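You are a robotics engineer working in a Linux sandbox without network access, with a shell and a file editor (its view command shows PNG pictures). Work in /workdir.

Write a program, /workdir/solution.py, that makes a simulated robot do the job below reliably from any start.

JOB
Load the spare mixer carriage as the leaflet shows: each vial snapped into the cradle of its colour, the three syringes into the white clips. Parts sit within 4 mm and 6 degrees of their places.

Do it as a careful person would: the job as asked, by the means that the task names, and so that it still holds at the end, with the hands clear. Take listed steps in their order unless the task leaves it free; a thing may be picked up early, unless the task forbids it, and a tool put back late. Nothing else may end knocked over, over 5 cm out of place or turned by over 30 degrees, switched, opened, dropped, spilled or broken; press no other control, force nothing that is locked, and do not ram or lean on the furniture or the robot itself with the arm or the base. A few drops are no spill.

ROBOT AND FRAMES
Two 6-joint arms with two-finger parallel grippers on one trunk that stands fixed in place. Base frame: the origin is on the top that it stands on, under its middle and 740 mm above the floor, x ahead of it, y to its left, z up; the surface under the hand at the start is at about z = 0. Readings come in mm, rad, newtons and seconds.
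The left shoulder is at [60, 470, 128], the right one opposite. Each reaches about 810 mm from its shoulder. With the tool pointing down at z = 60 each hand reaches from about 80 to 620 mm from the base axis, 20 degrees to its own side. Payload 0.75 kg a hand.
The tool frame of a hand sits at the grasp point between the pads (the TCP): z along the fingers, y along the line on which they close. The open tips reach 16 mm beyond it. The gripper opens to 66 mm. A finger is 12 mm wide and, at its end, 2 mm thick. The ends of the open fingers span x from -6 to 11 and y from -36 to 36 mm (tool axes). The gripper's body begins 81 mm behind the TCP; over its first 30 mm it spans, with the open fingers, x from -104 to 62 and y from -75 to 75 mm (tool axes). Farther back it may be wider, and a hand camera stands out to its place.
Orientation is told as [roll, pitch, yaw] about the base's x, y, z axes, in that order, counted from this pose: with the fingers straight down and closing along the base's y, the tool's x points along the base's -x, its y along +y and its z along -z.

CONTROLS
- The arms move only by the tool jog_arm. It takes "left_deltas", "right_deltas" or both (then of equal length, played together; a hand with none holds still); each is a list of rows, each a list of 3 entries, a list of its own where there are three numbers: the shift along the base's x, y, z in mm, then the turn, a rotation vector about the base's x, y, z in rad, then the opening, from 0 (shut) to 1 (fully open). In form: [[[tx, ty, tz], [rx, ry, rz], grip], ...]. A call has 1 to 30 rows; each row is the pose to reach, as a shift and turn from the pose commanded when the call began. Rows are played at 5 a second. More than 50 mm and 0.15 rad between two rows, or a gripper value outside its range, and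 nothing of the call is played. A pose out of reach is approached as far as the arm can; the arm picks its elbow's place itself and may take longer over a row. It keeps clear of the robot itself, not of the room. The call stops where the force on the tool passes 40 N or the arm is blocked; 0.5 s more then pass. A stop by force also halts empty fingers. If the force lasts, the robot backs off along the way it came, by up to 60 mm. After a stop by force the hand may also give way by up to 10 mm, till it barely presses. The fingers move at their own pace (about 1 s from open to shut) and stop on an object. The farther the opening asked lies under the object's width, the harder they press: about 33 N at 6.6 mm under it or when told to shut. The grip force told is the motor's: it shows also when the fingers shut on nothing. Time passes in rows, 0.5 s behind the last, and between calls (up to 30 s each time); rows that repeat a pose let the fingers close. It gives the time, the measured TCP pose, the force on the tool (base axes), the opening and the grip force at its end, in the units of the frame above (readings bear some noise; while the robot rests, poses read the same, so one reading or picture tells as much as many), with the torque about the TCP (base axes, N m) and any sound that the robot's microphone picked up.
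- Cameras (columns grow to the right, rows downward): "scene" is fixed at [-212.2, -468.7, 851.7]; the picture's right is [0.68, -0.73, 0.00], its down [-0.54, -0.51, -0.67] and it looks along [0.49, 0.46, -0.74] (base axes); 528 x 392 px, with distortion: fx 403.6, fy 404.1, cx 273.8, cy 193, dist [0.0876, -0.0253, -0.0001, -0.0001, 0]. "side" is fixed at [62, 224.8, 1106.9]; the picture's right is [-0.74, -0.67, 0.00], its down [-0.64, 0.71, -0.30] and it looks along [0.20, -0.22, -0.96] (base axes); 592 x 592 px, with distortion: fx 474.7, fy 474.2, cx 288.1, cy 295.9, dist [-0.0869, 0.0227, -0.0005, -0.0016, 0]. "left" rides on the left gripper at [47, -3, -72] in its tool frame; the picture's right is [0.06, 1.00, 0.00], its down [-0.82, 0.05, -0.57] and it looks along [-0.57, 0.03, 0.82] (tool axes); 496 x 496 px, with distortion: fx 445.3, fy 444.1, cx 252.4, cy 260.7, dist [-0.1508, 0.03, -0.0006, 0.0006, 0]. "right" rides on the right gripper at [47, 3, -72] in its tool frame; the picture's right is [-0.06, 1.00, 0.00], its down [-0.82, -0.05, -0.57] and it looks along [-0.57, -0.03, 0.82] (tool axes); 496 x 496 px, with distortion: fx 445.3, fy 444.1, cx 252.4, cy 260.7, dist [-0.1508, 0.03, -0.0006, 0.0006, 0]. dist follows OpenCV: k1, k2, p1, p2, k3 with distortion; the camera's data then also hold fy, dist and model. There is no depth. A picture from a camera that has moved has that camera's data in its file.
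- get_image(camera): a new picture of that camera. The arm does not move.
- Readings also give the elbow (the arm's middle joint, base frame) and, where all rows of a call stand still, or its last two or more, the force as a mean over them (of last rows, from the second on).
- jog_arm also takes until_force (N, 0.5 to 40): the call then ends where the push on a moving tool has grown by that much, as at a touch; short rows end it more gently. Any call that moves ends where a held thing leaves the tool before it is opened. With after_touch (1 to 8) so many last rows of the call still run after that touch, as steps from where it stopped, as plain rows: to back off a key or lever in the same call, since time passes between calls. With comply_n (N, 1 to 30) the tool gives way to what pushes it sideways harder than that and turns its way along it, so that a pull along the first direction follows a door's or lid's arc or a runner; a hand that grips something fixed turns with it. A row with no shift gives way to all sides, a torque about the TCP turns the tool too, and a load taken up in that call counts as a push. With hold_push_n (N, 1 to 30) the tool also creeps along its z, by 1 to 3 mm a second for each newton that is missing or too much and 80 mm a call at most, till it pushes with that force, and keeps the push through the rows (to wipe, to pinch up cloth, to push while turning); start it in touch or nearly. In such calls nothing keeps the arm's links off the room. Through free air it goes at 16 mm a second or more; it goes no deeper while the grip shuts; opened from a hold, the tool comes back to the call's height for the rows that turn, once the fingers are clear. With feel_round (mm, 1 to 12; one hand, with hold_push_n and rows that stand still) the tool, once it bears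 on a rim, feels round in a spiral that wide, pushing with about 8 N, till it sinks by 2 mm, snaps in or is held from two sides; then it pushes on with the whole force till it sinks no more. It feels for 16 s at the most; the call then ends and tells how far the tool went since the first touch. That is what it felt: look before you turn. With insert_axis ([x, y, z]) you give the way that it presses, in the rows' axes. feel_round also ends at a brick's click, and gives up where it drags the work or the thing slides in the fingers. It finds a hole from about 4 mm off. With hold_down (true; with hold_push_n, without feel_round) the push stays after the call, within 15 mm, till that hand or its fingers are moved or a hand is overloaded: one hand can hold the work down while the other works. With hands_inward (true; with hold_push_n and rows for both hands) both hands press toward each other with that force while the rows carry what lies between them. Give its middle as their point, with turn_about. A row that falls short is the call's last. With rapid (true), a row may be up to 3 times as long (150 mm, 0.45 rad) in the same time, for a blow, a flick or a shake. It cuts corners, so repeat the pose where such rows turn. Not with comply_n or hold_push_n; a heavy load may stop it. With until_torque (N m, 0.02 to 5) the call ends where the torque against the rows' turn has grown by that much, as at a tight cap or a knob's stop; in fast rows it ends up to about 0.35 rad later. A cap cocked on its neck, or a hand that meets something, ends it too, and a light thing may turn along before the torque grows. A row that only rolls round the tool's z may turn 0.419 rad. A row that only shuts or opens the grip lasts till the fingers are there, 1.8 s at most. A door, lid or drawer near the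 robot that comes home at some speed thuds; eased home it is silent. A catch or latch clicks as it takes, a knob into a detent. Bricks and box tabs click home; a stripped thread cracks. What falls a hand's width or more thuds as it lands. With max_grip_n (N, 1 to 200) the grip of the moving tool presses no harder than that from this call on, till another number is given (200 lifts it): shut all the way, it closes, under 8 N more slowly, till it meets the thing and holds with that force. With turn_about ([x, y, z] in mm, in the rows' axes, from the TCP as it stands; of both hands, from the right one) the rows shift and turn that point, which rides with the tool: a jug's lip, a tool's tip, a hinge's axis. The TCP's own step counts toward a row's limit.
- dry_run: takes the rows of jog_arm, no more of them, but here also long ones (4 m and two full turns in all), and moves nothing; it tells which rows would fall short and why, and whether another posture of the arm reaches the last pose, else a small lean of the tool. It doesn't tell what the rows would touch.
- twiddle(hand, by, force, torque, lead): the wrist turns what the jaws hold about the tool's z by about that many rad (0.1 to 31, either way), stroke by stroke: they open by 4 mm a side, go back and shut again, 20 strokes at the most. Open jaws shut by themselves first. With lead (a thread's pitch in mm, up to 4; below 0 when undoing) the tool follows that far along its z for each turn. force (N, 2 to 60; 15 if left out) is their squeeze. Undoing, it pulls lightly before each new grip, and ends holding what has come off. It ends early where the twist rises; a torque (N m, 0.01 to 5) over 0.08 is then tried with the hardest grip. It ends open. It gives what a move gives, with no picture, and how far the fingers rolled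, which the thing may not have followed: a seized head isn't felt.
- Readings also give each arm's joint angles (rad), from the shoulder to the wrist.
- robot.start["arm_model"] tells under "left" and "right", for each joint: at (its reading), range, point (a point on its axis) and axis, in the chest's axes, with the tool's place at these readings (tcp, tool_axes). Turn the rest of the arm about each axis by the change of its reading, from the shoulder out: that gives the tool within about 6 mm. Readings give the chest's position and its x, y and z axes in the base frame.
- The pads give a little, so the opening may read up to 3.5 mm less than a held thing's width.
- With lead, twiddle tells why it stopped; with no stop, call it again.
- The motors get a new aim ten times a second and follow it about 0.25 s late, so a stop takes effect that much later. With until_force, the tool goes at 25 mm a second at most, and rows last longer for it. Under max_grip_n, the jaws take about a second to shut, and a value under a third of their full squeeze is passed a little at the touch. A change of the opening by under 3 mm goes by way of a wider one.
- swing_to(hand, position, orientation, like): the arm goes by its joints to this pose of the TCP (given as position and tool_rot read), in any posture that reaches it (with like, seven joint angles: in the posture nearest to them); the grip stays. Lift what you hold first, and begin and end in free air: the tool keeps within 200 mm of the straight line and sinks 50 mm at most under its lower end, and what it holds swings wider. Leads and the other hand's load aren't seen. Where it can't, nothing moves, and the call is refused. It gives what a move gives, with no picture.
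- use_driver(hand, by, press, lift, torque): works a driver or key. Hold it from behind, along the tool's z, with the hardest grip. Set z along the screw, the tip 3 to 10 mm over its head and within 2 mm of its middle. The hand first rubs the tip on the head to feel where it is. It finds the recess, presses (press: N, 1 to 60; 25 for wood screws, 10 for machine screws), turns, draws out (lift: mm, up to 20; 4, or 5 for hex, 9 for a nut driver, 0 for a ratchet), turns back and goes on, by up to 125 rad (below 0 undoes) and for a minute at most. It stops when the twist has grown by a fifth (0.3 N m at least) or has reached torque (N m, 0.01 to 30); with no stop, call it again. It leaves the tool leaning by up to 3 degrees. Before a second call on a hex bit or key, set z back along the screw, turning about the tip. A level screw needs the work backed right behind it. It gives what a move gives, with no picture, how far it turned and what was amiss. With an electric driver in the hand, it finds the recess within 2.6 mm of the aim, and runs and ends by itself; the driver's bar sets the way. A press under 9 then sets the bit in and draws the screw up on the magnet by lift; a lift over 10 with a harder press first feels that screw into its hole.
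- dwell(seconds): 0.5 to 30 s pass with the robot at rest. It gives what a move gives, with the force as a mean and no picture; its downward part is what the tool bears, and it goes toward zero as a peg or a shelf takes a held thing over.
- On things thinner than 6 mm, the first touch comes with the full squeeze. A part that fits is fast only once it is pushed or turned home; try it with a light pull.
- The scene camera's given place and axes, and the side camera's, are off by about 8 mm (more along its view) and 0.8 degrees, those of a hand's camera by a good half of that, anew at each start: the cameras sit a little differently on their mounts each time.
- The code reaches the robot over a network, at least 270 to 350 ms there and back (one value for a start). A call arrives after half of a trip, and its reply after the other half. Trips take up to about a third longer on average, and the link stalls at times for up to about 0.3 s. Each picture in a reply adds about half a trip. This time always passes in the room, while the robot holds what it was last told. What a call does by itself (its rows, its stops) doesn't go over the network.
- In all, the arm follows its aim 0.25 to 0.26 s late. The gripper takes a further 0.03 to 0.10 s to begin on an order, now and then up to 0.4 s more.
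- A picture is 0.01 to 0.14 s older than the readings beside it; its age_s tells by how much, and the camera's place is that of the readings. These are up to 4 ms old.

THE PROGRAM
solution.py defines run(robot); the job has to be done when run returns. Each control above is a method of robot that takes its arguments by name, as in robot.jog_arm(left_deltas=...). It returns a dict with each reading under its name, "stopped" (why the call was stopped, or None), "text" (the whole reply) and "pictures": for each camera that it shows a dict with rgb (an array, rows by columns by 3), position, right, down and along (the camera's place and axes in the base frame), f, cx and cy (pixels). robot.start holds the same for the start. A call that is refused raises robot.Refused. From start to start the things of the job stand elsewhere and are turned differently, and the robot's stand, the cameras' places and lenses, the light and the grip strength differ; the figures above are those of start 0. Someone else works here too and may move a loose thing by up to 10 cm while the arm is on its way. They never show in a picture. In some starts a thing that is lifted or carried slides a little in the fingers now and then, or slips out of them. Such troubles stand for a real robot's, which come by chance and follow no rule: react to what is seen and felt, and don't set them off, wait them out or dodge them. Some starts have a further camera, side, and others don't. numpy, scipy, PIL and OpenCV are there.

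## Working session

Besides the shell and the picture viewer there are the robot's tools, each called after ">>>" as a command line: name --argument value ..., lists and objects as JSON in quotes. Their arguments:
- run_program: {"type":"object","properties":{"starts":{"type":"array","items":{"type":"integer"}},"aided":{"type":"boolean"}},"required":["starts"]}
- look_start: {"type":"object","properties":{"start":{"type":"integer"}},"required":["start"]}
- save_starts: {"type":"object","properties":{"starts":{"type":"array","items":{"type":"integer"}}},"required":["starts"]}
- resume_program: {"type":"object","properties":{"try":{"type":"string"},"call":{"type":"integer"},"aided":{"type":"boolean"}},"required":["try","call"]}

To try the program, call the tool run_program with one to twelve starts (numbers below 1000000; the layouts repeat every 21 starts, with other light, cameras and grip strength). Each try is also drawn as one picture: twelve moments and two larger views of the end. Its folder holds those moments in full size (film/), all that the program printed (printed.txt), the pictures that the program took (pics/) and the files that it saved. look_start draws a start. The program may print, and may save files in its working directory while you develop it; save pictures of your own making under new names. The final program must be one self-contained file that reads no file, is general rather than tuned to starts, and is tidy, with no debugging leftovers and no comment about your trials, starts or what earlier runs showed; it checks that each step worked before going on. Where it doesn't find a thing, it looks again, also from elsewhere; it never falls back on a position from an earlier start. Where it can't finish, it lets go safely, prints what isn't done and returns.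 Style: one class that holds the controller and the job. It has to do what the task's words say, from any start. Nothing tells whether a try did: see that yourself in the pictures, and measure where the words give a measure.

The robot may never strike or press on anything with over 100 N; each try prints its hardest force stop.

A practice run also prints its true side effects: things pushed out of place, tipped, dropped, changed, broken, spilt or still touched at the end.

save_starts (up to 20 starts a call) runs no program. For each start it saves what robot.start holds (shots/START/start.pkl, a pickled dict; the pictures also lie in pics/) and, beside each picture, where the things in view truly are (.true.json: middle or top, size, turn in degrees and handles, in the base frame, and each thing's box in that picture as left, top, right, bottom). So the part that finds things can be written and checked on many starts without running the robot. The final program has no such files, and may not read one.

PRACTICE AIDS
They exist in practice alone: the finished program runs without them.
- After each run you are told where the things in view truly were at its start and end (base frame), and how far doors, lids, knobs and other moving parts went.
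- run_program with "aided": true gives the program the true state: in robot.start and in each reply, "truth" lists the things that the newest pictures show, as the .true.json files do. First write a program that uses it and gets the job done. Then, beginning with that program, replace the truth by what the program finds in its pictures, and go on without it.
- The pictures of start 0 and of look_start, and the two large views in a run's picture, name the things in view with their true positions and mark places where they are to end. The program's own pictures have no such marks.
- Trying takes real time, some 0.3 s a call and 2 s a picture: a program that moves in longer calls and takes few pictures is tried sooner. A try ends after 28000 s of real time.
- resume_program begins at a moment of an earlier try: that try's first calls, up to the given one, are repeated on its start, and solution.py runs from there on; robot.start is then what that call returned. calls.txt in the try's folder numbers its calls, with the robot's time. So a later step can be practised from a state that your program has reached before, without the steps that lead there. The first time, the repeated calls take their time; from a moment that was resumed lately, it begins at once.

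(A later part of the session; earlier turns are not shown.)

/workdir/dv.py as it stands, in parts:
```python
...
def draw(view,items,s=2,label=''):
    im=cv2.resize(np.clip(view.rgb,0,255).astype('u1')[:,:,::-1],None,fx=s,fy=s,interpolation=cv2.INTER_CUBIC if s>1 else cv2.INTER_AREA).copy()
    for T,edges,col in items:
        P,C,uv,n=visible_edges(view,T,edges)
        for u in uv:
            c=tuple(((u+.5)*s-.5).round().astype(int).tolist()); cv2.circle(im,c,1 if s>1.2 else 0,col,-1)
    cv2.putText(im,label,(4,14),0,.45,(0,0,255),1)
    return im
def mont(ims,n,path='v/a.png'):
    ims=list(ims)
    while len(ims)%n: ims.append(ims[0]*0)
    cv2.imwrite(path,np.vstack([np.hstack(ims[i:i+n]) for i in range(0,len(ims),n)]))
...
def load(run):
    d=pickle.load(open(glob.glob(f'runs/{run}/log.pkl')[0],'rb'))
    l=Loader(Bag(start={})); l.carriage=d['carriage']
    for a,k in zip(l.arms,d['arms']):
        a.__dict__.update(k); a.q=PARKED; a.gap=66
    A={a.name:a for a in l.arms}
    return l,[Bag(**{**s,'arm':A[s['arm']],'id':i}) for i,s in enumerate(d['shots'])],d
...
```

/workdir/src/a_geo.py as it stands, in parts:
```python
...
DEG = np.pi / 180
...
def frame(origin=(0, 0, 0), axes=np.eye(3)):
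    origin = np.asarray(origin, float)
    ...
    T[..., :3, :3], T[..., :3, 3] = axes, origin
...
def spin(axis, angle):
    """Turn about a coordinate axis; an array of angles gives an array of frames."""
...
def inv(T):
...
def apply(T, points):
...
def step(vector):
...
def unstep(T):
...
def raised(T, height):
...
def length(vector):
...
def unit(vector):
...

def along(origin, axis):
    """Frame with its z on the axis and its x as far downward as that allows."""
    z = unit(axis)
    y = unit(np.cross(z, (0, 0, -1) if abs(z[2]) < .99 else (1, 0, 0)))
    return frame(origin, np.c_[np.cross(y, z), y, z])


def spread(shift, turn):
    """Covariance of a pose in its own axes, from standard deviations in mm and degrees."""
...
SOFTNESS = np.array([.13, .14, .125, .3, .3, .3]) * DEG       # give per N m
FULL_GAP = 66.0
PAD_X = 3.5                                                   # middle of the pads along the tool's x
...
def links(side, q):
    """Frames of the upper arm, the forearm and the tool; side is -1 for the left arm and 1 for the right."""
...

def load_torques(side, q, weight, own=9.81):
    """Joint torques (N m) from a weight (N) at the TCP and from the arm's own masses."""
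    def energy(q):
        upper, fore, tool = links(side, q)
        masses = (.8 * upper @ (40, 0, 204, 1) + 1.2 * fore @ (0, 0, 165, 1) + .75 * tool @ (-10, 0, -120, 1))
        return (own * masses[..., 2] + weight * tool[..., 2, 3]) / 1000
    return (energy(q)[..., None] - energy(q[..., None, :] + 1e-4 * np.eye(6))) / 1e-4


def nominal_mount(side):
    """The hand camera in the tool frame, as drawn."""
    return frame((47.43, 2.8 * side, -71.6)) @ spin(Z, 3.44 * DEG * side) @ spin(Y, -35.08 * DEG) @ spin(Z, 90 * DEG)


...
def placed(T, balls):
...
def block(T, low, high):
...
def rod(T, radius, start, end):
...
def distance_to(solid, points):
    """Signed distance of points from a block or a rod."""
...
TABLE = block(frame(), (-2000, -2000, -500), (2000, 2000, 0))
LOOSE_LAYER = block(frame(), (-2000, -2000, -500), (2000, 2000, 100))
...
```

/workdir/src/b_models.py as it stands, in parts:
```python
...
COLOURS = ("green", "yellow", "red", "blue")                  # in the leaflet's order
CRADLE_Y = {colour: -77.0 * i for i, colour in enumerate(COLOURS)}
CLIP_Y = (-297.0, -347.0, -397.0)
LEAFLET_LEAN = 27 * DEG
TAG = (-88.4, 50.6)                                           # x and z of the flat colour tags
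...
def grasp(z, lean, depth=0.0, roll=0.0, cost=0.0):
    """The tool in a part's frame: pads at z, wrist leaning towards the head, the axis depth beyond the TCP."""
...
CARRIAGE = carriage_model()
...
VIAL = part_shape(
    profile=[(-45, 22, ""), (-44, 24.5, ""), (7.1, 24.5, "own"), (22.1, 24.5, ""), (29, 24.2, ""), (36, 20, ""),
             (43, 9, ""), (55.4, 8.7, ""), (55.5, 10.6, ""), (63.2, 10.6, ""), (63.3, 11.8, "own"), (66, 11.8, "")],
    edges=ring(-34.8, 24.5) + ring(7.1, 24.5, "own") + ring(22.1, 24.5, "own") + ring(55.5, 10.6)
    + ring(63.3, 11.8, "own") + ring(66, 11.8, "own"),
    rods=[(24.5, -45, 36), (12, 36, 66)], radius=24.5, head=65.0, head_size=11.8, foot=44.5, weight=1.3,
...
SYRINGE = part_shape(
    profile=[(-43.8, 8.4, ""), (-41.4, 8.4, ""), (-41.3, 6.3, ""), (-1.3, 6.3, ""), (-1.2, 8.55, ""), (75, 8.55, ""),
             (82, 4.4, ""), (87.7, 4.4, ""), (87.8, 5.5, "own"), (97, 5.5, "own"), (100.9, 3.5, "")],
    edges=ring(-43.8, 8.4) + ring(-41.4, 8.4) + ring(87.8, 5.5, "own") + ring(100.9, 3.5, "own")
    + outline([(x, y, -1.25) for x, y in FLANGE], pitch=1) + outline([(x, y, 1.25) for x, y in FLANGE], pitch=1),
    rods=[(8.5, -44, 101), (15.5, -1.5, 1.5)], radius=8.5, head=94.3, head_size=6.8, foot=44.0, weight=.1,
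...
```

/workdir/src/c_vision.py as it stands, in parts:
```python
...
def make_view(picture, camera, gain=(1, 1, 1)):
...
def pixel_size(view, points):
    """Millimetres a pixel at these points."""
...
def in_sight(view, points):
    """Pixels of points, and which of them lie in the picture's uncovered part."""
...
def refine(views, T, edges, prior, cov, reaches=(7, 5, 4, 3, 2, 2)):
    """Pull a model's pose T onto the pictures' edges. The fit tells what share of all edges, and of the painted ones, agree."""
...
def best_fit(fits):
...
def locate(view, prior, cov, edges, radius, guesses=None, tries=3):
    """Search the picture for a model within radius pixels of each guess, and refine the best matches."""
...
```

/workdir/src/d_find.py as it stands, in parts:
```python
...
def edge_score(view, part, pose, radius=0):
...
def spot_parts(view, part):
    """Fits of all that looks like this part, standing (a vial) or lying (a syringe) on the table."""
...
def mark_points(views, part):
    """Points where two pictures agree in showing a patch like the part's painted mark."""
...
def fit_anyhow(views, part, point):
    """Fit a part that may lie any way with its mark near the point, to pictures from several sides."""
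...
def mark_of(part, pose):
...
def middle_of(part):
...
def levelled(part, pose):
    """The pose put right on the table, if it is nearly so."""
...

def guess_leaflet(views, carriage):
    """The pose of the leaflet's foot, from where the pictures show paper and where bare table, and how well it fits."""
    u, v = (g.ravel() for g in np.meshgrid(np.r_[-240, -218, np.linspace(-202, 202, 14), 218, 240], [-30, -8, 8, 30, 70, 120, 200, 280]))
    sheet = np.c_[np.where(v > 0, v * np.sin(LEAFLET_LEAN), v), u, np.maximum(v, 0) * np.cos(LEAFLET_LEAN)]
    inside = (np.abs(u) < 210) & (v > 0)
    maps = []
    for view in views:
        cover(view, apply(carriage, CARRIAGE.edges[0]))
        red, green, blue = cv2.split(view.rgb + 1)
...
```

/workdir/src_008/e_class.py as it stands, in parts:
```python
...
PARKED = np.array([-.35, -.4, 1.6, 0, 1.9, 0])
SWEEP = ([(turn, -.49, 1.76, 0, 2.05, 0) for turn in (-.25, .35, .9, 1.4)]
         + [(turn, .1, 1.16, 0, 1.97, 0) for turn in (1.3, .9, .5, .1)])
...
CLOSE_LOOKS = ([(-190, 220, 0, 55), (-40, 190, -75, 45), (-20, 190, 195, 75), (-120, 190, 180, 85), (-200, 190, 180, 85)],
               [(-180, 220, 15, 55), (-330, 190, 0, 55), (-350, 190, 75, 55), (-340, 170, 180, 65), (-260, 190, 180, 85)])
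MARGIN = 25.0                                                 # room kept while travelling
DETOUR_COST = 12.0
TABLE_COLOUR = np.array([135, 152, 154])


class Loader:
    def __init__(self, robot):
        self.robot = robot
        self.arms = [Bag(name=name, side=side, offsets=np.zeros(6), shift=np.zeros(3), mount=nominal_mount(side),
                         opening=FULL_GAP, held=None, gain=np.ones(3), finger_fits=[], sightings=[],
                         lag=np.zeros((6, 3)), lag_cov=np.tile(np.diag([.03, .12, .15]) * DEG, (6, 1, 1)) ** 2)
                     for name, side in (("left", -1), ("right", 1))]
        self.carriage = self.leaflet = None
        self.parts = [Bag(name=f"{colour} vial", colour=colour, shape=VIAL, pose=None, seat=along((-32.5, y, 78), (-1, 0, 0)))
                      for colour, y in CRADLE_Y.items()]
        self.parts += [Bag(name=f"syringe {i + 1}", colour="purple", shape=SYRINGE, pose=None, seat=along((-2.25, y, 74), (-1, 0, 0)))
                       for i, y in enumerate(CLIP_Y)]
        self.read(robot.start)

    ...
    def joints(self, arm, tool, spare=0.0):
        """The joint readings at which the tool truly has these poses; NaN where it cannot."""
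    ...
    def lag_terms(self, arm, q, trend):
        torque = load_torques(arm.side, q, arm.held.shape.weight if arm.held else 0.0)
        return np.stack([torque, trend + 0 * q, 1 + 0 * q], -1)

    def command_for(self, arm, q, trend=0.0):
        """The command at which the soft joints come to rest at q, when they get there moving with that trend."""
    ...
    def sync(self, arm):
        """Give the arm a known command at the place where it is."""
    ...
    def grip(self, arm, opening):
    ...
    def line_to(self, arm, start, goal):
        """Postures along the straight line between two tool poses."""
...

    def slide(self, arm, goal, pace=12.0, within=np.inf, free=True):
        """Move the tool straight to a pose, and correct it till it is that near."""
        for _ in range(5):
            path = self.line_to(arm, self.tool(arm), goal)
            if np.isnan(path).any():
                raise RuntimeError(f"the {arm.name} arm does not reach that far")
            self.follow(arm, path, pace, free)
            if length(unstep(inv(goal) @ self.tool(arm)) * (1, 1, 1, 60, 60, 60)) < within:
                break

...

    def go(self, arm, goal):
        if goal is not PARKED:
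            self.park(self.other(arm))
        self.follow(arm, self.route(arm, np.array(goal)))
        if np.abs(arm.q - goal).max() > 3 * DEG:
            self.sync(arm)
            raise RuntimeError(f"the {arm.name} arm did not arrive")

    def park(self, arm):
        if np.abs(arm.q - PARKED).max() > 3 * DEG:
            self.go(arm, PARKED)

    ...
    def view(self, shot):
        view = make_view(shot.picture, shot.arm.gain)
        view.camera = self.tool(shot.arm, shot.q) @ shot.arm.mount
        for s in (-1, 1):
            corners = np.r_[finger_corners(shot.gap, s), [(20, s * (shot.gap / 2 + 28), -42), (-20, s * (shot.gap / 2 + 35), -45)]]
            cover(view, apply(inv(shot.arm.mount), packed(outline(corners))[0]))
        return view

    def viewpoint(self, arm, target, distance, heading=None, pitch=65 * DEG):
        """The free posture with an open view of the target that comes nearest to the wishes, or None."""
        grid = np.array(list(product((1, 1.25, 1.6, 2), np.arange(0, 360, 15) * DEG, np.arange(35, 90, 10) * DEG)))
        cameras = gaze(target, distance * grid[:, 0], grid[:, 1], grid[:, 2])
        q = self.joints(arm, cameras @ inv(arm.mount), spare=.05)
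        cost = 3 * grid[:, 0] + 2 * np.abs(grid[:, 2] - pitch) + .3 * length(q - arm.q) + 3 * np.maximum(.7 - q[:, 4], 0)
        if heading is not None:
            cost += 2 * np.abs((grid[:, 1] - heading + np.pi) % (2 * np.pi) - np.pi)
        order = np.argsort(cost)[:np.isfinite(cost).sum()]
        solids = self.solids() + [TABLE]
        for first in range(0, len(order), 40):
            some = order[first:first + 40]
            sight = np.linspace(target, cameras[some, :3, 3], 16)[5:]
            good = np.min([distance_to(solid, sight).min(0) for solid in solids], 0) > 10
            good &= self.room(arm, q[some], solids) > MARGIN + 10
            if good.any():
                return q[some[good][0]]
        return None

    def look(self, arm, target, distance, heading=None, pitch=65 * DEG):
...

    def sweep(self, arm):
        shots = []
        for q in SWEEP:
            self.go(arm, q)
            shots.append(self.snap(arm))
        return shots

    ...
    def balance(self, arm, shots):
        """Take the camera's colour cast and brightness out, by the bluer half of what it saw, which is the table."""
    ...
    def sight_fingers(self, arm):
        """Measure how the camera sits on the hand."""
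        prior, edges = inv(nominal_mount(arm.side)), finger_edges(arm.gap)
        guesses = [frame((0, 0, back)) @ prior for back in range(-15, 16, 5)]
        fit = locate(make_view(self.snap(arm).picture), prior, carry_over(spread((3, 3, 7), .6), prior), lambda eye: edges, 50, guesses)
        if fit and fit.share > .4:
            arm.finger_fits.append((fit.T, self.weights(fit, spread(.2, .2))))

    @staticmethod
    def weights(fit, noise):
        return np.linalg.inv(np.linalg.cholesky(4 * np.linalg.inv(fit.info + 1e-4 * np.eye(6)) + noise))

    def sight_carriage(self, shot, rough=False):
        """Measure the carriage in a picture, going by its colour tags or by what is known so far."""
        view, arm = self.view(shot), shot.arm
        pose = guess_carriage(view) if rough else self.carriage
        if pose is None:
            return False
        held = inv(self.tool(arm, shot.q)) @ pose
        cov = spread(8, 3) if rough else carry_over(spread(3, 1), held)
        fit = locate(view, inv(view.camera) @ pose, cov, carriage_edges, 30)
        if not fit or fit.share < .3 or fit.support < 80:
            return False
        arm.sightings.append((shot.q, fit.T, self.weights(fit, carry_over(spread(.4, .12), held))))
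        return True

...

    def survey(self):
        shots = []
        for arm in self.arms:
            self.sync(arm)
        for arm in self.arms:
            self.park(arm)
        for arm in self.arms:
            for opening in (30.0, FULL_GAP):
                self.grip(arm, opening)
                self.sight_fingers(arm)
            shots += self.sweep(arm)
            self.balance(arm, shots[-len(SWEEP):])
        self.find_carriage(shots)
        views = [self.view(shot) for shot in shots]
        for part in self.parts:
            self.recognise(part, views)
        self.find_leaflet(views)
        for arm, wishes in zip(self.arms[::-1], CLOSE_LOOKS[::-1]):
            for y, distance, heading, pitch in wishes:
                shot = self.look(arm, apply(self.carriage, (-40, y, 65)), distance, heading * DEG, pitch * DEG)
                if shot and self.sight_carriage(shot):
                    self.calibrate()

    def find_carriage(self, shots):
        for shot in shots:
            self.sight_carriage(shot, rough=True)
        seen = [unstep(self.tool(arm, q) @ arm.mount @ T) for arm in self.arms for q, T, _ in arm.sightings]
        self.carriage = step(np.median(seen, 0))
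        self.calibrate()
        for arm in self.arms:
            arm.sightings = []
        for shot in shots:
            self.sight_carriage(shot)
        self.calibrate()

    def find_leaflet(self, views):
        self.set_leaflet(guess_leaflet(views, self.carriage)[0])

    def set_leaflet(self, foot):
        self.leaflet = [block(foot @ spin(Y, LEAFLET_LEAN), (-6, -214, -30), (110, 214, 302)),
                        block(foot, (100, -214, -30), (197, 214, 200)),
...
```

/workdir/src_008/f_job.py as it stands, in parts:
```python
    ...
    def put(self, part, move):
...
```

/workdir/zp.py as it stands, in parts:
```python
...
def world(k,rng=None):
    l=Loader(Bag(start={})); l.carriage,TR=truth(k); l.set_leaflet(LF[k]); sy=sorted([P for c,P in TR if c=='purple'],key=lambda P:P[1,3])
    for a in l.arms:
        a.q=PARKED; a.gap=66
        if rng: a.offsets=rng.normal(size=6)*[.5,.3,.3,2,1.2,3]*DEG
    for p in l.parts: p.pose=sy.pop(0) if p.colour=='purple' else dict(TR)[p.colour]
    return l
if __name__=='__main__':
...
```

```bash
cd /workdir; cat > ed.py <<'E'
def sub(path, *pairs):
    path='src/'+path
    s=open(path).read()
    for a,b in pairs:
        assert a in s,(path,a)
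        s=s.replace(a,b)
    open(path,'w').write(s)
def span(path, a, b, new):
    path='src/'+path
    s=open(path).read(); i=s.index(a); j=s.index(b,i+1) if b else len(s)
    open(path,'w').write(s[:i]+new+s[j:])
E
python3 - <<'E'
from ed import *
span('a_geo.py','def load_torques','def nominal_mount','''def load_torques(side, q, force, gravity=9.81):
    """Joint torques (N m) from a force (N) at the TCP and from the arm's own masses."""
    def energy(q):
        upper, fore, tool = links(side, q)
        masses = .8 * upper @ (40, 0, 204, 1) + 1.2 * fore @ (0, 0, 165, 1) + .75 * tool @ (-10, 0, -120, 1)
        return (gravity * masses[..., 2] - tool[..., :3, 3] @ force) / 1000
    return (energy(q)[..., None] - energy(q[..., None, :] + 1e-4 * np.eye(6))) / 1e-4


''')
sub('a_geo.py',('def along(','''def apart(A, B):
    """How far two poses differ: their distance, with each degree between them counted as a millimetre."""
    return length(unstep(inv(A) @ B) / (1, 1, 1, DEG, DEG, DEG))


def along('''))
span('e_class.py','MARGIN = 25.0','TABLE_COLOUR','''MARGIN = 25.0                                                 # room kept while travelling
DETOUR_COST = 12.0                                            # what a move loses in score by setting the part down on the way
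CRAMPED = -42.0                                               # under this score, neighbours are moved aside if that helps
SPOTS = np.array([(x, y, 20) for x in range(140, 521, 40) for y in range(-460, 461, 40)], float)
ATTEMPTS = 10                                                 # moves and mishaps allowed for each part
''')
span('e_class.py',"        self.parts = [Bag(name","        self.read(robot.start)",'''        self.parts = [Bag(name=f"{colour} vial", colour=colour, shape=VIAL, seats=[along((-29, y, 74.7), (-1, 0, 0))])
                      for colour, y in CRADLE_Y.items()]
        self.parts += [Bag(name="syringe", colour="purple", shape=SYRINGE, seats=[along((-2.25, y, 70.7), (-1, 0, 0)) for y in CLIP_Y])
                       for _ in CLIP_Y]
        for part in self.parts:
            part.edges, part.pose, part.last_seen, part.failed = partial(part_edges, part.shape, part.colour), None, None, []
        self.troubles = (RuntimeError, ValueError, robot.Refused)
''')
sub('e_class.py',('held=None, gain','held=None, way=None, gain'),
('load_torques(arm.side, q, arm.held.shape.weight if arm.held else 0.0)','load_torques(arm.side, q, (0, 0, -arm.held.shape.weight if arm.held else 0))'),
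('''within=np.inf, free=True):
        """Move the tool straight to a pose, and correct it till it is that near."""
        for _ in range(5):''','''within=np.inf, free=True):
        """Move the tool straight to a pose, and correct it till it is that near; free says that it touches nothing."""
        for _ in range(5 if free else 2):'''),
('length(unstep(inv(goal) @ self.tool(arm)) * (1, 1, 1, 60, 60, 60)) < within','apart(goal, self.tool(arm)) < within'),
('''    def go(self, arm, goal):
''','''    def go(self, arm, goal):
        if np.isnan(goal).any():
            raise RuntimeError(f"the {arm.name} arm does not reach that far")
'''),
('''    def park(self, arm):
        if np.abs(arm.q - PARKED).max() > 3 * DEG:
''','''    @staticmethod
    def parked(arm):
        return np.abs(arm.q - PARKED).max() < 3 * DEG

    def park(self, arm):
        if not self.parked(arm):
'''),
('''        view = make_view(shot.picture, shot.arm.gain)
        view.camera = self.tool(shot.arm, shot.q) @ shot.arm.mount
''','''        tool = self.tool(shot.arm, shot.q)
        view = make_view(shot.picture, tool @ shot.arm.mount, shot.arm.gain)
'''),
('apply(inv(shot.arm.mount), packed','apply(tool, packed'),
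('''        solids = self.solids() + [TABLE]
        for first''','''        solids = self.solids()
        for first'''),
('self.room(arm, q[some], solids) > MARGIN + 10','self.room(arm, q[some], solids + [LOOSE_LAYER]) > MARGIN + 5'),
('''    def sweep(self, arm):
        shots = []
        for q in SWEEP:
            self.go(arm, q)
''','''    def arms_for(self, target):
        return sorted(self.arms, key=lambda arm: arm.side * target[1] + 250 * self.parked(arm))

    def look_at(self, target, distance, aside=0.0, pitch=65 * DEG):
        """A view of the target by the arm that suits, or None; aside turns it from that arm's own heading."""
        for arm in self.arms_for(target):
            shot = self.look(arm, target, distance, np.arctan2(target[1] + 470 * arm.side, target[0] - 60) + aside, pitch)
            if shot:
                return self.view(shot)
        return None

    def sweep(self, arm, change):
        shots = []
        for q in SWEEP:
            self.go(arm, np.add(q, change))
'''),
('make_view(self.snap(arm).picture)','make_view(self.snap(arm).picture, frame())'),
('arm.finger_fits.append((fit.T,','arm.finger_fits.append((fit.pose,'),
('locate(view, inv(view.camera) @ pose, cov, carriage_edges, 30)','locate(view, pose, cov, carriage_edges, 30)'),
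('arm.sightings.append((shot.q, fit.T,','arm.sightings.append((shot.q, view.into @ fit.pose,'))
span('e_class.py','    def survey(self):',None,'''    def survey(self):
        """Look over the table with both hands, find the things on it, and calibrate the arms on the carriage."""
        for arm in self.arms:
            self.sync(arm)
        for arm in self.arms:
            self.park(arm)
        for arm, opening in product(self.arms, (30.0, FULL_GAP)):
            self.grip(arm, opening)
            self.sight_fingers(arm)
        shots = []
        for change in (0, (-.2, 0, 0, 0, -.15, .6)):
            for arm in self.arms:
                shots += self.sweep(arm, change)
                self.balance(arm, [shot for shot in shots if shot.arm is arm])
            if self.find_carriage(shots) and self.find_leaflet(shots):
                break
        if self.carriage is None:
            raise RuntimeError("the carriage was not found")
        views = [self.view(shot) for shot in shots]
        for part in self.parts:
            fit = best_fit(fit for view in views for fit in spot_parts(view, part) if self.unexplained(part, mark_of(part, fit.pose)))
            part.pose, part.last_seen = fit and levelled(part, fit.pose), apply(self.carriage, (0, -190, 0))
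        for arm, wishes in zip(self.arms[::-1], CLOSE_LOOKS[::-1]):
            for y, distance, heading, pitch in wishes:
                shot = self.look(arm, apply(self.carriage, (-40, y, 65)), distance, heading * DEG, pitch * DEG)
                if shot and (self.sight_carriage(shot) or self.sight_carriage(shot, rough=True)):
                    self.calibrate()

    def find_carriage(self, shots):
        if not sum(self.sight_carriage(shot, rough=True) for shot in shots):
            return False
        self.carriage = step(np.median([unstep(self.tool(arm, q) @ arm.mount @ T) for arm in self.arms for q, T, _ in arm.sightings], 0))
        self.calibrate()
        for arm in self.arms:
            arm.sightings = []
        seen = sum(self.sight_carriage(shot) for shot in shots)
        self.calibrate()
        return seen > 2

    def find_leaflet(self, shots):
        foot, score = guess_leaflet([self.view(shot) for shot in shots], self.carriage)
        self.set_leaflet(foot)
        return score > 80

    def set_leaflet(self, foot):
        """Keep off the leaflet, its stand, and all that lies far behind the carriage."""
        self.leaflet = [block(foot @ spin(Y, LEAFLET_LEAN), (-6, -214, -30), (110, 214, 302)),
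                        block(foot, (100, -214, -30), (197, 214, 200)),
                        block(self.carriage, (410, -2000, -500), (900, 2000, 2000))]

    def unexplained(self, part, point):
        """Whether paint of the part's colour at this point is neither a tag, nor on the leaflet, nor another part."""
        known = [mark_of(other, other.pose) for other in self.parts if other is not part and other.pose is not None]
        if part.shape is VIAL:
            known += [apply(self.carriage, (x, CRADLE_Y[part.colour] + y, z)) for x, z in (TAG, (18, 72)) for y in (-10, 0, 10)]
        return all(length(point - mark) > 11 for mark in known) and distance_to(self.leaflet[0], point) > 0

''')
open('src/f_job.py','w').write('''    # ------------------------------------------------------------ keeping track of the parts

    def seat_error(self, part, seat):
        """How far a part is from a seat, in mm or degrees, whichever is more."""
        off = inv(seat) @ part.pose
        roll = np.arcsin(min(abs(off[0, 1]), 1)) * (part.shape is SYRINGE)
        return max(length(off[:3, 3]), np.hypot(np.arccos(min(off[2, 2], 1)), roll) / DEG * 2 / 3)

    def in_seat(self, part):
        return part.pose is not None and min(self.seat_error(part, self.carriage @ seat) for seat in part.seats) < 2.8

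    def seat_for(self, part):
        """The free seat that the part is nearly in, or else the first free one."""
        others = [other for other in self.parts if other is not part and self.in_seat(other)]
        free = [seat for seat in self.carriage @ np.array(part.seats) if all(self.seat_error(other, seat) > 10 for other in others)]
        return min(free, key=lambda seat: min(self.seat_error(part, seat), 20))

    def loose(self, colour=None):
        return [part for part in self.parts if colour in (None, part.colour) and not self.in_seat(part)]

    def on_carriage(self, part, pose):
        balls = placed(inv(self.carriage) @ pose, part.shape.balls)
        return ((balls[:, 2] > 50) & (distance_to(block(frame(), (-96, -423, 0), (20, 51, 160)), balls[:, :3]) < 0)).any()

    def resight(self, view, part, shift):
        """Measure a part again near where it is thought to be."""
        if part.pose[2, 2] > .9:
            cov = spread((shift, shift, 2.5), (.7, .7, .01))
        else:
            cov = spread((2.5, shift, shift), (2, 3 if self.on_carriage(part, part.pose) else 1, 3 * part.shape.roll_freedom))
        fit = locate(view, part.pose, cov, part.edges, np.clip(2.5 * shift / pixel_size(view, middle_of(part)), 6, 90))
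        if convincing(fit):
            part.pose = fit.pose
        return convincing(fit)

    def lose(self, part):
        part.pose, part.last_seen = None, middle_of(part)

    def review(self, due):
        """Look at these parts again, and search for those that are not where they were."""
        while due:
            part, *due = due
            view = part.pose is not None and self.look_at(middle_of(part), 250)
            if view and self.resight(view, part, 5):
                due = [other for other in due if other.pose is None or not in_sight(view, placed(other.pose, other.shape.balls)[:, :3])[1].all()
                       or not self.resight(view, other, 5)]
            else:
                self.search(part)
        for part in self.loose():
            if part.pose is not None:
                part.pose = levelled(part, part.pose)

    def neighbours(self, points, radius, without):
        return [part for part in self.loose() if not any(part is skipped for skipped in without)
                and (part.pose is None or length(np.array(points) - middle_of(part)).min() < radius)]

    def search(self, part):
        """Look over the table, outward from where the part was last seen, and examine all that has its colour."""
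        if part.pose is not None:
            self.lose(part)
        grid = (*part.last_seen[:2], 30) + 150.0 * np.array(list(product(range(-6, 7), range(-11, 12), [0])))
        grid = grid[(np.abs(grid[:, :2] - (330, 0)) < (450, 800)).all(1)]
        views, examined, target = [], [], part.last_seen
        while len(grid):
            nearest = (length(grid - part.last_seen) + .6 * length(grid - target)).argmin()
            target, grid = grid[nearest], np.delete(grid, nearest, 0)
            view = self.look_at(target, 330, pitch=75 * DEG)
            if not view:
                continue
            views = views[-11:] + [view]
            for point in [mark_of(part, fit.pose) for fit in spot_parts(view, part)] + mark_points(views, part):
                if self.unexplained(part, point) and all(length(point - old) > 20 for old in examined):
                    examined.append(point)
                    if self.examine(part, point):
                        return
        raise RuntimeError(f"the {part.name} was not found")

    def examine(self, part, point):
        views = list(filter(None, (self.look_at(point, 240, aside * DEG) for aside in (75, 0, -75))))
        fit = fit_anyhow(views, part, point)
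        if convincing(fit) and self.unexplained(part, mark_of(part, fit.pose)):
            part.pose = fit.pose
        return part.pose is not None

    def inspect(self, part):
        """Measure from close above how a part lies in its seat."""
        seat = self.seat_for(part)
        for arm in sorted(self.arms, key=self.parked):
            ways = list(filter(None, self.handling(arm, part, seat, part.shape.grasps)))
            if ways:
                self.go(arm, ways[0].above)
                self.grip(arm, FULL_GAP)
                if self.resight(self.view(self.snap(arm)), part, 3):
                    return
        self.review([part])

    # ------------------------------------------------------------ planning

    def surroundings(self, part, pose):
        """The solids that the hand has to come very near for a part at this pose, and the others."""
        if not self.on_carriage(part, pose):
            return [TABLE], self.solids([part])
        y = (inv(self.carriage) @ pose)[1, 3]
        seated = [other for other in self.parts if other is not part and self.in_seat(other)]
        near = [block(self.carriage, box[:3], box[3:]) for box in CARRIAGE.boxes if box[1] - 130 < y < box[4] + 130]
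        return near + [rod(other.pose, *piece) for other in seated for piece in other.shape.rods], self.solids([part] + seated, ())

    def handling(self, arm, part, pose, grasps):
        """For each grasp, the best way to have the hand round the part at this pose and to get there, or None."""
        shape, upright, aboard = part.shape, pose[2, 2] > .9, self.on_carriage(part, pose)
        if shape is VIAL:
            turns = [(a, 0, 0) for a in range(0, 360, 10)] if upright else [(a, 0, abs(a) * .6) for a in (0, -8, 8, -16, 16, -28, 28)]
        else:
            turns = [(0, a, abs(a) / 2) for a in ((0,) if aboard else (0, -4, 4, -8, 8, -13, 13))]
        turns = np.array(turns, float)
        tools = pose @ spin(Z, turns[:, 0] * DEG) @ np.array([g.pose for g in grasps])[:, None] @ spin(Z, turns[:, 1] * DEG)
        near, solids = self.surroundings(part, pose)
        best = [None] * len(grasps)
        for back, opening in [(0, shape.release)] if aboard else product((2, 0), shape.openings):
            away = unit((0, 0, 1) - back * tools[..., :3, 2]) * (55 if aboard else 70 if back or not upright else 90)
            q = self.joints(arm, np.array([tools, frame(away / 2) @ tools, frame(away) @ tools, raised(tools, 55)]), spare=.03)
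            which, how = np.nonzero(np.isfinite(q[..., 0]).all(0) & (np.abs(q - q[0]).max((0, 3)) < 1))
            if len(which):
                fits = self.room(arm, q[0, which, how], near, opening) > .5
                which, how = which[fits], how[fits]
            if not len(which):
                continue
            q = q[:, which, how]
            room = self.room(arm, q.reshape(-1, 6), solids, opening).reshape(4, -1).min(0)
            score = np.interp(room, (0, 5, 12, 20, 40), (-60, -20, -8, -3, 0)) - turns[how, 2] - 3 * shape.openings.index(opening) ** 2 - (not back)
            score -= 12 * np.maximum(.7 - q[..., 4].min(0), 0) + 10 * np.maximum(.8 - q[..., 2].min(0), 0) + .7 * np.abs(q[0, :, 3])
            for i in np.flatnonzero(room > 1):
                g, t = which[i], how[i]
                if best[g] is None or score[i] > best[g].score:
                    best[g] = Bag(score=score[i], room=room[i], tool=inv(pose) @ tools[g, t], away=away[g, t], opening=opening,
                                  pose=pose @ spin(Z, turns[t, 0] * DEG), above=q[2, i])
        return best

    def takes(self, arm, part, pose, grasps):
        """The ways to take a part, as moves that still lack a place to put it; a grasp that has failed counts for less."""
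        return [Bag(arm=arm, part=part, grasp=g, take=take, score=take.score - g.cost - 6 * part.failed.count((arm.name, g.z, g.lean)))
                for g, take in zip(grasps, self.handling(arm, part, pose, grasps)) if take]

    def with_put(self, moves, pose, seating):
        """The best of one arm's moves for putting the part at this pose."""
        puts = moves and self.handling(moves[0].arm, moves[0].part, pose, [move.grasp for move in moves])
        return self.best(Bag(**{**vars(move), "score": move.score + put.score}, put=put, seating=seating) for move, put in zip(moves, puts) if put)

    @staticmethod
    def best(moves):
        return max(moves, key=lambda move: move.score, default=Bag(score=-np.inf))

    def direct(self, part, pose):
        return self.best(self.with_put(self.takes(arm, part, pose, part.shape.grasps), self.seat_for(part), True) for arm in self.arms)

    def to_table(self, part, choices, resting, best):
        """The move to a free spot from where the part is best taken to its seat, if it beats the best move so far."""
        free = np.min([distance_to(solid, SPOTS) for solid in self.solids([part])], 0)
        order = np.argsort(length(SPOTS - part.pose[:3, 3]) + length(SPOTS - self.seat_for(part)[:3, 3]) - 6 * free.clip(max=120))
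        for spot, moves in product(SPOTS[order][free[order] > 82][:50], choices):
            if self.best(moves).score - DETOUR_COST > best.score + 8:
                pose = frame(spot * (1, 1, 0)) @ resting
                move = self.with_put(moves, pose, False)
                if move.score - DETOUR_COST > best.score + 6:
                    move.score += max(self.direct(part, pose).score, -150) - DETOUR_COST
                    best = move if move.score > best.score + 1 else best
        return best

    def detour(self, part, best):
        shape, twist = part.shape, inv(along(part.pose[:3, 3], part.pose[:3, 2])) @ part.pose
        grasps = [Bag(**{**vars(g), "pose": inv(twist) @ g.pose}) for g in shape.grasps + shape.rough_grasps]
        choices = [sorted(self.takes(arm, part, part.pose, grasps), key=lambda move: -move.score)[:6] for arm in self.arms]
        return self.to_table(part, choices, resting(shape, part.pose[2, 2] > .9, twist), best)

    def plan_for(self, parts):
        best = self.best(self.direct(part, part.pose) for part in parts)
        for part in parts:
            if best.score < -DETOUR_COST - 8:
                best = self.detour(part, best)
        return best

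    def plan(self, parts):
        """The next move for one of these like parts: to its seat, to a handier spot, or of a neighbour that is in the way."""
        parts = [part for part in parts if self.on_carriage(part, part.pose)] or parts
        best = self.plan_for(parts)
        for other in self.neighbours([middle_of(part) for part in parts], 160, parts):
            move = self.detour(other, best) if best.score < CRAMPED else best
            if move is not best:
                pose, other.pose = other.pose, move.put.pose
                move.score, other.pose = min(move.score, self.plan_for(parts).score) - 8, pose
                best = self.best([best, move])
        if best.score == -np.inf:
            raise RuntimeError(f"no way to get hold of the {parts[0].name}")
        return best

    # ------------------------------------------------------------ handling

    def measure_hold(self, arm):
        """See how the part sits between the fingers, where it may have slid. Tells whether it was made out."""
        part, tool = arm.held, self.tool(arm)
        if arm.gap < 3:
            raise RuntimeError(f"the {part.name} has left the hand")
        view, cov = self.view(self.snap(arm)), spread((2, .5, 4), (.7, 2, 3 * part.shape.roll_freedom))
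        fit = locate(view, tool @ arm.hold, cov, part.edges, 40)
        if not convincing(fit, max(.3, .85 * arm.hold_share)):
            guesses = sorted((tool @ hold for hold in slid_holds(part.shape, arm.hold, arm.gap)), key=lambda T: edge_score(view, part, T, 10))
            fit = best_fit([fit] + [refine([view], T, part.edges, T, 4 * cov, (18, 12, 8, 5, 4, 3, 2)) for T in guesses[-12:]])
        if convincing(fit):
            arm.hold, arm.hold_share = inv(tool) @ fit.pose, fit.share
        part.pose = tool @ arm.hold
        return convincing(fit)

    def pick(self, move):
        arm, part, take = move.arm, move.part, move.take
        planned = part.pose
        self.grip(arm, take.opening)
        self.go(arm, take.above)
        arm.way = take
        part.failed.append((arm.name, move.grasp.z, move.grasp.lean))
        for share in (.45, 0):
            if not self.resight(self.view(self.snap(arm)), part, 4) or apart(part.pose, planned) > 13:
                raise RuntimeError(f"the {part.name} is not where it was")
            self.slide(arm, frame(share * take.away) @ part.pose @ take.tool, within=2 if share else 3, free=share > 0)
        self.grip(arm, 0.0)
        if abs(arm.gap + 1 - 2 * np.interp(move.grasp.z, *part.shape.profile)) > 4.5:
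            raise RuntimeError(f"the fingers did not shut on the {part.name}")
        arm.held, arm.hold, arm.hold_share = part, inv(move.grasp.pose), 0.0
        part.failed.pop()

    def press(self, arm, goal, force):
        """Go to the goal, push there with this force, and ease off."""
        self.slide(arm, goal, pace=5, free=False)
        q = self.joints(arm, goal)
        torque = load_torques(arm.side, q, force, gravity=0.0) * np.r_[np.linspace(.2, 1, 5), 1, 1][:, None]
        self.jog(arm, links(arm.side, self.command_for(arm, q + 0 * torque, np.clip(torque[-1] / .4, -1, 1)) + SOFTNESS * torque)[2])
        self.jog(arm, links(arm.side, self.command_for(arm, arm.q[None]))[2])

    def carry(self, arm, pose, way):
        """Lift the held part clear and bring it above this pose."""
        if arm.way:
            self.slide(arm, raised(self.tool(arm), max(2, arm.way.pose[2, 3] + 50 - (self.tool(arm) @ arm.hold)[2, 3])))
        arm.way = None
        self.go(arm, self.joints(arm, raised(pose, 50) @ inv(arm.hold)))
        arm.way = way

    def check_hold(self, arm, seat):
        """Measure the hold, and make sure that the hand can take the part into the seat with it."""
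        part = arm.held
        if not self.measure_hold(arm):
            raise RuntimeError(f"the {part.name} cannot be made out in the hand")
        if not self.room(arm, self.joints(arm, seat @ inv(arm.hold)), self.surroundings(part, seat)[0], part.shape.release)[0] > -1:
            raise RuntimeError(f"the {part.name} has slid too far in the fingers")

    def seat(self, move):
        """Lower the part into its clips and press it in. A vial goes in short of the rear wall and is then pushed against it."""
        arm, part, seat = move.arm, move.part, move.put.pose
        entry, nearly = seat @ frame((0, 0, part.shape.short)), self.seat_error(part, seat) < 8
        for _ in range(5):
            if not nearly:
                self.carry(arm, entry, move.put)
                self.check_hold(arm, entry)
                for _ in range(3):
                    hold = arm.hold
                    self.slide(arm, raised(entry, part.shape.hover) @ inv(hold), within=1.3)
                    self.check_hold(arm, entry)
                    if apart(hold, arm.hold) < 1.5:
                        break
                self.slide(arm, raised(entry, part.shape.hover - 9) @ inv(arm.hold), pace=4, within=2.2, free=False)
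            self.press(arm, entry @ inv(arm.hold), (0, 0, -8))
            if part.shape.short:
                self.press(arm, seat @ inv(arm.hold), (6, 0, -1.5))
            self.check_hold(arm, seat)
            if self.in_seat(part):
                return self.release(arm, move.put)
            nearly = not nearly and self.seat_error(part, seat) < 10
        raise RuntimeError(f"the {part.name} does not go in")

    def set_down(self, move):
        arm, pose = move.arm, move.put.pose
        self.carry(arm, pose, move.put)
        self.measure_hold(arm)
        self.slide(arm, raised(pose, 12) @ inv(arm.hold), pace=8, free=False)
        self.measure_hold(arm)
        self.press(arm, pose @ inv(arm.hold), (0, 0, -5))
        self.release(arm, move.put)

    def release(self, arm, way):
        self.grip(arm, way.opening)
        arm.held.pose, arm.held = self.tool(arm) @ arm.hold, None
        self.withdraw(arm, way)

    def withdraw(self, arm, way):
        path = self.line_to(arm, self.tool(arm), frame(way.away * .6) @ self.tool(arm))
        if (self.tool(arm, way.above) - self.tool(arm))[:3, 3] @ unit(way.away) < .7 * length(way.away):
            path = path[:0]
        arm.way = None
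        self.follow(arm, np.vstack([path[np.isfinite(path[:, 0])], way.above]), pace=12)

    def recover(self, arm):
        """Get the hand clear after a mishap, and put what it still holds on the table."""
        self.jog(arm, [arm.aim] * 6)
        part = arm.held
        if part:
            part.pose = self.tool(arm) @ arm.hold
        if part and arm.gap > 3:
            self.measure_hold(arm)
            moves = [Bag(arm=arm, part=part, grasp=Bag(pose=inv(arm.hold)), score=0.0)]
            twist = spin(Z, -np.arctan2(arm.hold[2, 1], arm.hold[2, 0]))
            for height, upright in product((0, 4, 10), (part.shape is VIAL, False)):
                move = self.to_table(part, [moves], raised(resting(part.shape, upright, twist), height), self.best([]))
                if move.score > -np.inf:
                    return self.set_down(move)
            raise RuntimeError(f"there is no place to put the {part.name} down")
        if part:
            self.lose(part)
            arm.held = None
        if arm.way:
            self.grip(arm, arm.way.opening)
            self.withdraw(arm, arm.way)

    # ------------------------------------------------------------ the whole job

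    def advance(self, colour):
        """Look at the parts of this colour and at what stands round them, and make the next move."""
        due = self.loose(colour)
        self.review(due)
        near = self.neighbours([middle_of(part) for part in due], 300, due)
        self.review(near)
        if not self.loose(colour):
            return
        move = self.plan(self.loose(colour))
        unchecked = [] if move.seating else self.neighbours([move.put.pose[:3, 3]], 300, due + near)
        if unchecked:
            self.review(unchecked)
            move = self.plan(self.loose(colour))
        self.pick(move)
        if move.seating:
            self.seat(move)
            self.inspect(move.part)
        else:
            self.set_down(move)

    def attempt(self, action, *arguments):
        try:
            action(*arguments)
            return True
        except self.troubles as trouble:
            print(f"Trouble: {trouble}")
            return False

    def clear_hands(self):
        return all(any(self.attempt(self.recover, arm) for _ in range(3)) for arm in self.arms if arm.held or arm.way)

    def load(self, colour):
        for _ in range(ATTEMPTS * len(self.loose(colour))):
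            if not self.attempt(self.advance, colour) and not self.clear_hands():
                break
            if not self.loose(colour):
                return
        raise RuntimeError("giving up")

    def load_all(self):
        self.survey()
        for _ in range(3):
            for colour in (*COLOURS, "purple"):
                if self.loose(colour):
                    self.load(colour)
            for part in sorted(self.parts, key=lambda part: part.pose[1, 3]):
                self.inspect(part)
            if not self.loose():
                break

    def work(self):
        self.attempt(self.load_all)
        self.clear_hands()
        for arm in self.arms:
            self.attempt(self.park, arm)
        left = [part.name for part in self.loose()]
        print(f"Not done, not in place: {', '.join(left)}." if left else "The carriage is loaded.")


def run(robot):
    Loader(robot).work()
''')
sub('d_find.py',('def guess_leaflet','''def resting(shape, upright, twist):
    """The pose of a part that stands or lies on the table with its middle over the origin."""
    if upright:
        return frame((0, 0, shape.foot))
    on_flange = 7 * abs(twist[0, 1]) * (shape is SYRINGE)
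    return along(((shape.head - shape.foot) / 2, 0, shape.radius + on_flange), (-1, 0, 0)) @ twist


def slid_holds(shape, hold, gap):
    """Poses in the tool frame into which a part may have slid, between pads that are that far apart."""
    places = [z for z in np.arange(-shape.foot, shape.head, 4) if abs(2 * np.interp(z, *shape.profile) - gap - 1) < 4]
    return [frame((PAD_X, 0, 6)) @ spin(Y, pitch * DEG) @ frame(axes=hold[:3, :3]) @ frame((*(-depth * unit(hold[2, :2])), -z))
            for z, depth, pitch in product(places, range(-9, 16, 4), range(-24, 25, 8))]


def guess_leaflet'''))
E
cat > src/dev_tail.py <<'E'


import pickle, time, traceback
np.set_printoptions(suppress=True, linewidth=200, precision=2)
D6 = np.array([1, 1, 1, 1 / DEG, 1 / DEG, 1 / DEG])
LOG = open('log.txt', 'w')
say = print
def print(*a):
    say(*a, file=LOG, flush=True)
    if str(a[0]).startswith(('Trouble', 'Not done', 'The carr')): say(str(a[0])[:110])
FITS = []
_convincing = convincing
def convincing(fit, share=.25):
    FITS.append(fit); return _convincing(fit, share)
def ft(f): return 'nofit' if f is None else 'sh %.2f pt %.2f su %d' % (f.share, f.painted, f.support)
class Dev(Loader):
    def __init__(self, robot):
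        self.shots = []; self.moves = []; self.calls = 0; self.t0 = time.time(); self.foot = None
        super().__init__(robot)
    def read(self, reply):
        self.reply = reply; self.calls += 1
        return super().read(reply)
    def snap(self, arm):
        s = super().snap(arm); s.id = len(self.shots); self.calls += 1
        self.shots.append(dict(arm=arm.name, q=s.q, gap=s.gap, picture={k: v for k, v in s.picture.items() if k != 'rgb'}, call=self.calls - 1, hold=getattr(arm, 'hold', None), held=arm.held and arm.held.colour,
                               parts=[(p.colour, p.pose) for p in self.parts], fits=[]))
        print('  shot', s.id, 'call', self.calls - 1, arm.name, self.tool(arm)[:3, 3].round(), 'gap', s.gap)
        return s
    def follow(self, arm, path, pace=30.0, free=True):
        q0 = arm.q
        try: super().follow(arm, path, pace, free)
        finally:
            g = np.atleast_2d(path)[-1]; r = self.reply
            self.moves.append((arm.name, q0, g, arm.q, free))
            print('   ', self.calls - 1, arm.name, 'to', self.tool(arm, g)[:3, 3].round(), 'err', (self.tool(arm)[:3, 3] - self.tool(arm, g)[:3, 3]).round(1), 'F', r.get(arm.name + '_wrist_force'), 'gap', arm.gap, 't', r.get('clock'))
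    def calibrate(self):
        super().calibrate()
        print('  cal', unstep(self.carriage) * D6, *[f'\n      {a.name} n={len(a.sightings)}+{len(a.finger_fits)} {a.offsets / DEG} {a.shift} {unstep(inv(nominal_mount(a.side)) @ a.mount) * D6}' for a in self.arms])
    def set_leaflet(self, foot):
        self.foot = foot; super().set_leaflet(foot); print('  leaflet', unstep(foot) * D6)
    def save(self):
        keep = ('offsets', 'shift', 'mount', 'gain', 'lag', 'lag_cov', 'sightings', 'finger_fits')
        pickle.dump(dict(shots=self.shots, moves=self.moves, carriage=self.carriage, foot=self.foot, arms=[{k: getattr(a, k) for k in keep} for a in self.arms]), open('log.pkl', 'wb'))
        print('real s', time.time() - self.t0, 'cpu', time.process_time())
    def note(self, part, ok, n=1):
        if FITS and FITS[-1]:
            for s in self.shots[-n:]: s['fits'].append((part.colour, FITS[-1].pose, ok))
    def resight(self, view, part, shift):
        old = part.pose
        ok = super().resight(view, part, shift); self.note(part, ok); seat = self.seat_for(part)
        print('  resight', part.name, ok, ft(FITS[-1]), 'moved', (unstep(inv(old) @ part.pose) * D6).round(1), *(('SEAT', (unstep(inv(seat) @ part.pose) * D6).round(1), round(self.seat_error(part, seat), 1)) if self.seat_error(part, seat) < 30 else ()))
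        return ok
    def measure_hold(self, arm):
        old = arm.hold
        r = super().measure_hold(arm); self.note(arm.held, r); seat = self.seat_for(arm.held)
        print('  hold', r, ft(FITS[-1]), (unstep(inv(old) @ arm.hold) * D6).round(1), 'SLID' * int(apart(old, arm.hold) > 4), 'seat %.1f' % self.seat_error(arm.held, seat))
        return r
    def press(self, arm, goal, force):
        super().press(arm, goal, force)
        print('  press', force, (self.tool(arm) - goal)[:3, 3].round(1))
    def search(self, part):
        print('SEARCH', part.name); super().search(part); print('FOUND', part.name, middle_of(part).round(), part.pose[:3, 2], 'roll', part.pose[2, 1].round(2))
    def examine(self, part, point):
        r = super().examine(part, point); self.note(part, r, 3); print('  EXAMINE', point.round(), r, ft(FITS[-1])); return r
    def pick(self, m):
        print('PICK', m.part.name, middle_of(m.part).round(), m.arm.name, 'seat' if m.seating else m.put.pose[:2, 3].round(), m.grasp.z, m.grasp.lean, m.grasp.roll, 'open', m.take.opening, 'room %.0f %.0f score %.0f' % (m.take.room, m.put.room, m.score), 'call', self.calls - 1, 'shot', len(self.shots))
        super().pick(m)
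    def attempt(self, action, *arguments):
        def traced(*a):
            try: action(*a)
            except RuntimeError: print('  at call', self.calls - 1, 'shot', len(self.shots), [self.tool(a)[:3, 3].round() for a in self.arms if not self.parked(a)]); raise
            except Exception: say(traceback.format_exc()[-500:]); print(traceback.format_exc()); raise
        return super().attempt(traced, *arguments)
    def jog(self, arm, aims):
        if time.time() - self.t0 > 3000: raise KeyboardInterrupt
        try: super().jog(arm, aims)
        finally:
            if length(self.reply.get(arm.name + '_wrist_force', [0])) > 18: print('   FORCE', self.calls - 1, self.reply[arm.name + '_wrist_force'])
            for line in self.reply.get('text', '').splitlines():
                if any(w in line.lower() for w in ('click', 'thud', 'sound', 'heard', 'snap', 'stopped', 'left the')): print('   TEXT', line[:200])
E
cat > src/t_job.py <<'E'
def run(robot):
    d = Dev(robot)
    try: d.work()
    except BaseException: say(traceback.format_exc()[-600:]); print(traceback.format_exc())
    d.save()
E
python3 - <<'E'
s=open('dv.py').read()
s=s.replace("l=Loader(Bag(start={})); l.carriage=d['carriage']","""l=Loader(Bag(start={},Refused=KeyError)); l.carriage=d['carriage']
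    if d.get('foot') is not None: l.set_leaflet(d['foot'])
    fs=sorted((f for f in glob.glob(f'runs/{run}/pics/*t.png') if '/000_' not in f),key=lambda f:int(f.split('/')[-1].split('_')[0]))
    class Lazy(dict):
        def __missing__(s,k): return cv2.imread(s['file'])[:,:,::-1]
    for s,f in zip(d['shots'],fs[-len(d['shots']):]): s['picture']=Lazy(s['picture'],file=f)""")
open('dv.py','w').write(s)
open('so.py','w').write('''# so.py RUN ncols scale ids : shots with overlay of the fits made in them
import sys
from dv import *
l,S,d=load(sys.argv[1]); n=int(sys.argv[2]); sc=float(sys.argv[3]); ids=[]
for a in sys.argv[4:]:
    if '-' in a: x,y=a.split('-'); ids+=range(int(x),min(len(S),int(y or 9999)+1))
    else: ids.append(int(a))
mont([draw(l.view(S[i]),[(P,partial(part_edges,SYRINGE if c=='purple' else VIAL,c),(255,0,255) if ok else (0,0,255)) for c,P,ok in S[i].fits],sc,str(i)) for i in ids],n)
''')
s=open('zp.py').read()
s=s.replace("Bag(start={})","Bag(start={},Refused=KeyError)")
s=s[:s.index('    for p in l.parts:\n        for _')]+'''    for c in (*COLOURS,'purple'):
        for _ in range(8):
            if not l.loose(c): break
            try: m=l.plan(l.loose(c))
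            except RuntimeError as e: out.append(c[0]+' FAIL'); break
            p=m.part
            if m.score<-12: out.append('%s%s%s%d/%d/%d r%.0f,%.0f s%.0f'%(p.colour[0],m.arm.name[0].upper(),'' if m.seating else '*',m.grasp.z,m.grasp.lean,m.grasp.roll,m.take.room,m.put.room,m.score))
            p.pose=m.put.pose
    print(k,' | '.join(out),round(time.time()-t,1))
'''
open('zp.py','w').write(s)
E
ls runs/008_start0/pics/*.png | wc -l; grep -c shot runs/008_start0/log.txt; du -sh runs/008_start0; df -h . | tail -1; ./mk.sh t_job.py; python3 zp.py
```

```text
114
110
113M	runs/008_start0
/dev/vda        252G  1.8G   80G   3% /Traceback (most recent call last):
  File "/workdir/zp.py", line 17, in <module>
    try: m=l.plan(l.loose(c))
           ~~~~~~^^^^^^^^^^^^
  File "/workdir/main.py", line 1290, in plan
    best = self.plan_for(parts)
  File "/workdir/main.py", line 1281, in plan_for
    best = self.best(self.direct(part, part.pose) for part in parts)
  File "/workdir/main.py", line 1256, in best
    return max(moves, key=lambda move: move.score, default=Bag(score=-np.inf))
  File "/workdir/main.py", line 1281, in <genexpr>
    best = self.best(self.direct(part, part.pose) for part in parts)
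                     ~~~~~~~~~~~^^^^^^^^^^^^^^^^^
  File "/workdir/main.py", line 1259, in direct
    return self.best(self.with_put(self.takes(arm, part, pose, part.shape.grasps), self.seat_for(part), True) for arm in self.arms)
           ~~~~~~~~~^^^^^^^^^^^^^^^^^^^^^^^^^^^^^^^^^^^^^^^^^^^^^^^^^^^^^^^^^^^^^^^^^^^^^^^^^^^^^^^^^^^^^^^^^^^^^^^^^^^^^^^^^^^^^^^
  File "/workdir/main.py", line 1256, in best
    return max(moves, key=lambda move: move.score, default=Bag(score=-np.inf))
  File "/workdir/main.py", line 1259, in <genexpr>
    return self.best(self.with_put(self.takes(arm, part, pose, part.shape.grasps), self.seat_for(part), True) for arm in self.arms)
                     ~~~~~~~~~~~~~^^^^^^^^^^^^^^^^^^^^^^^^^^^^^^^^^^^^^^^^^^^^^^^^^^^^^^^^^^^^^^^^^^^^^^^^^^^
  File "/workdir/main.py", line 1251, in with_put
    puts = moves and self.handling(moves[0].arm, moves[0].part, pose, [move.grasp for move in moves])
                     ~~~~~~~~~~~~~^^^^^^^^^^^^^^^^^^^^^^^^^^^^^^^^^^^^^^^^^^^^^^^^^^^^^^^^^^^^^^^^^^^
  File "/workdir/main.py", line 1235, in handling
    score = np.interp(room, (0, 5, 12, 20, 40), (-60, -20, -8, -3, 0)) - turns[how, 2] - 3 * shape.openings.index(opening) ** 2 - (not back)
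                                                                                             ~~~~~~~~~~~~~~~~~~~~^^^^^^^^^
ValueError: tuple.index(x): x not in tuple
```

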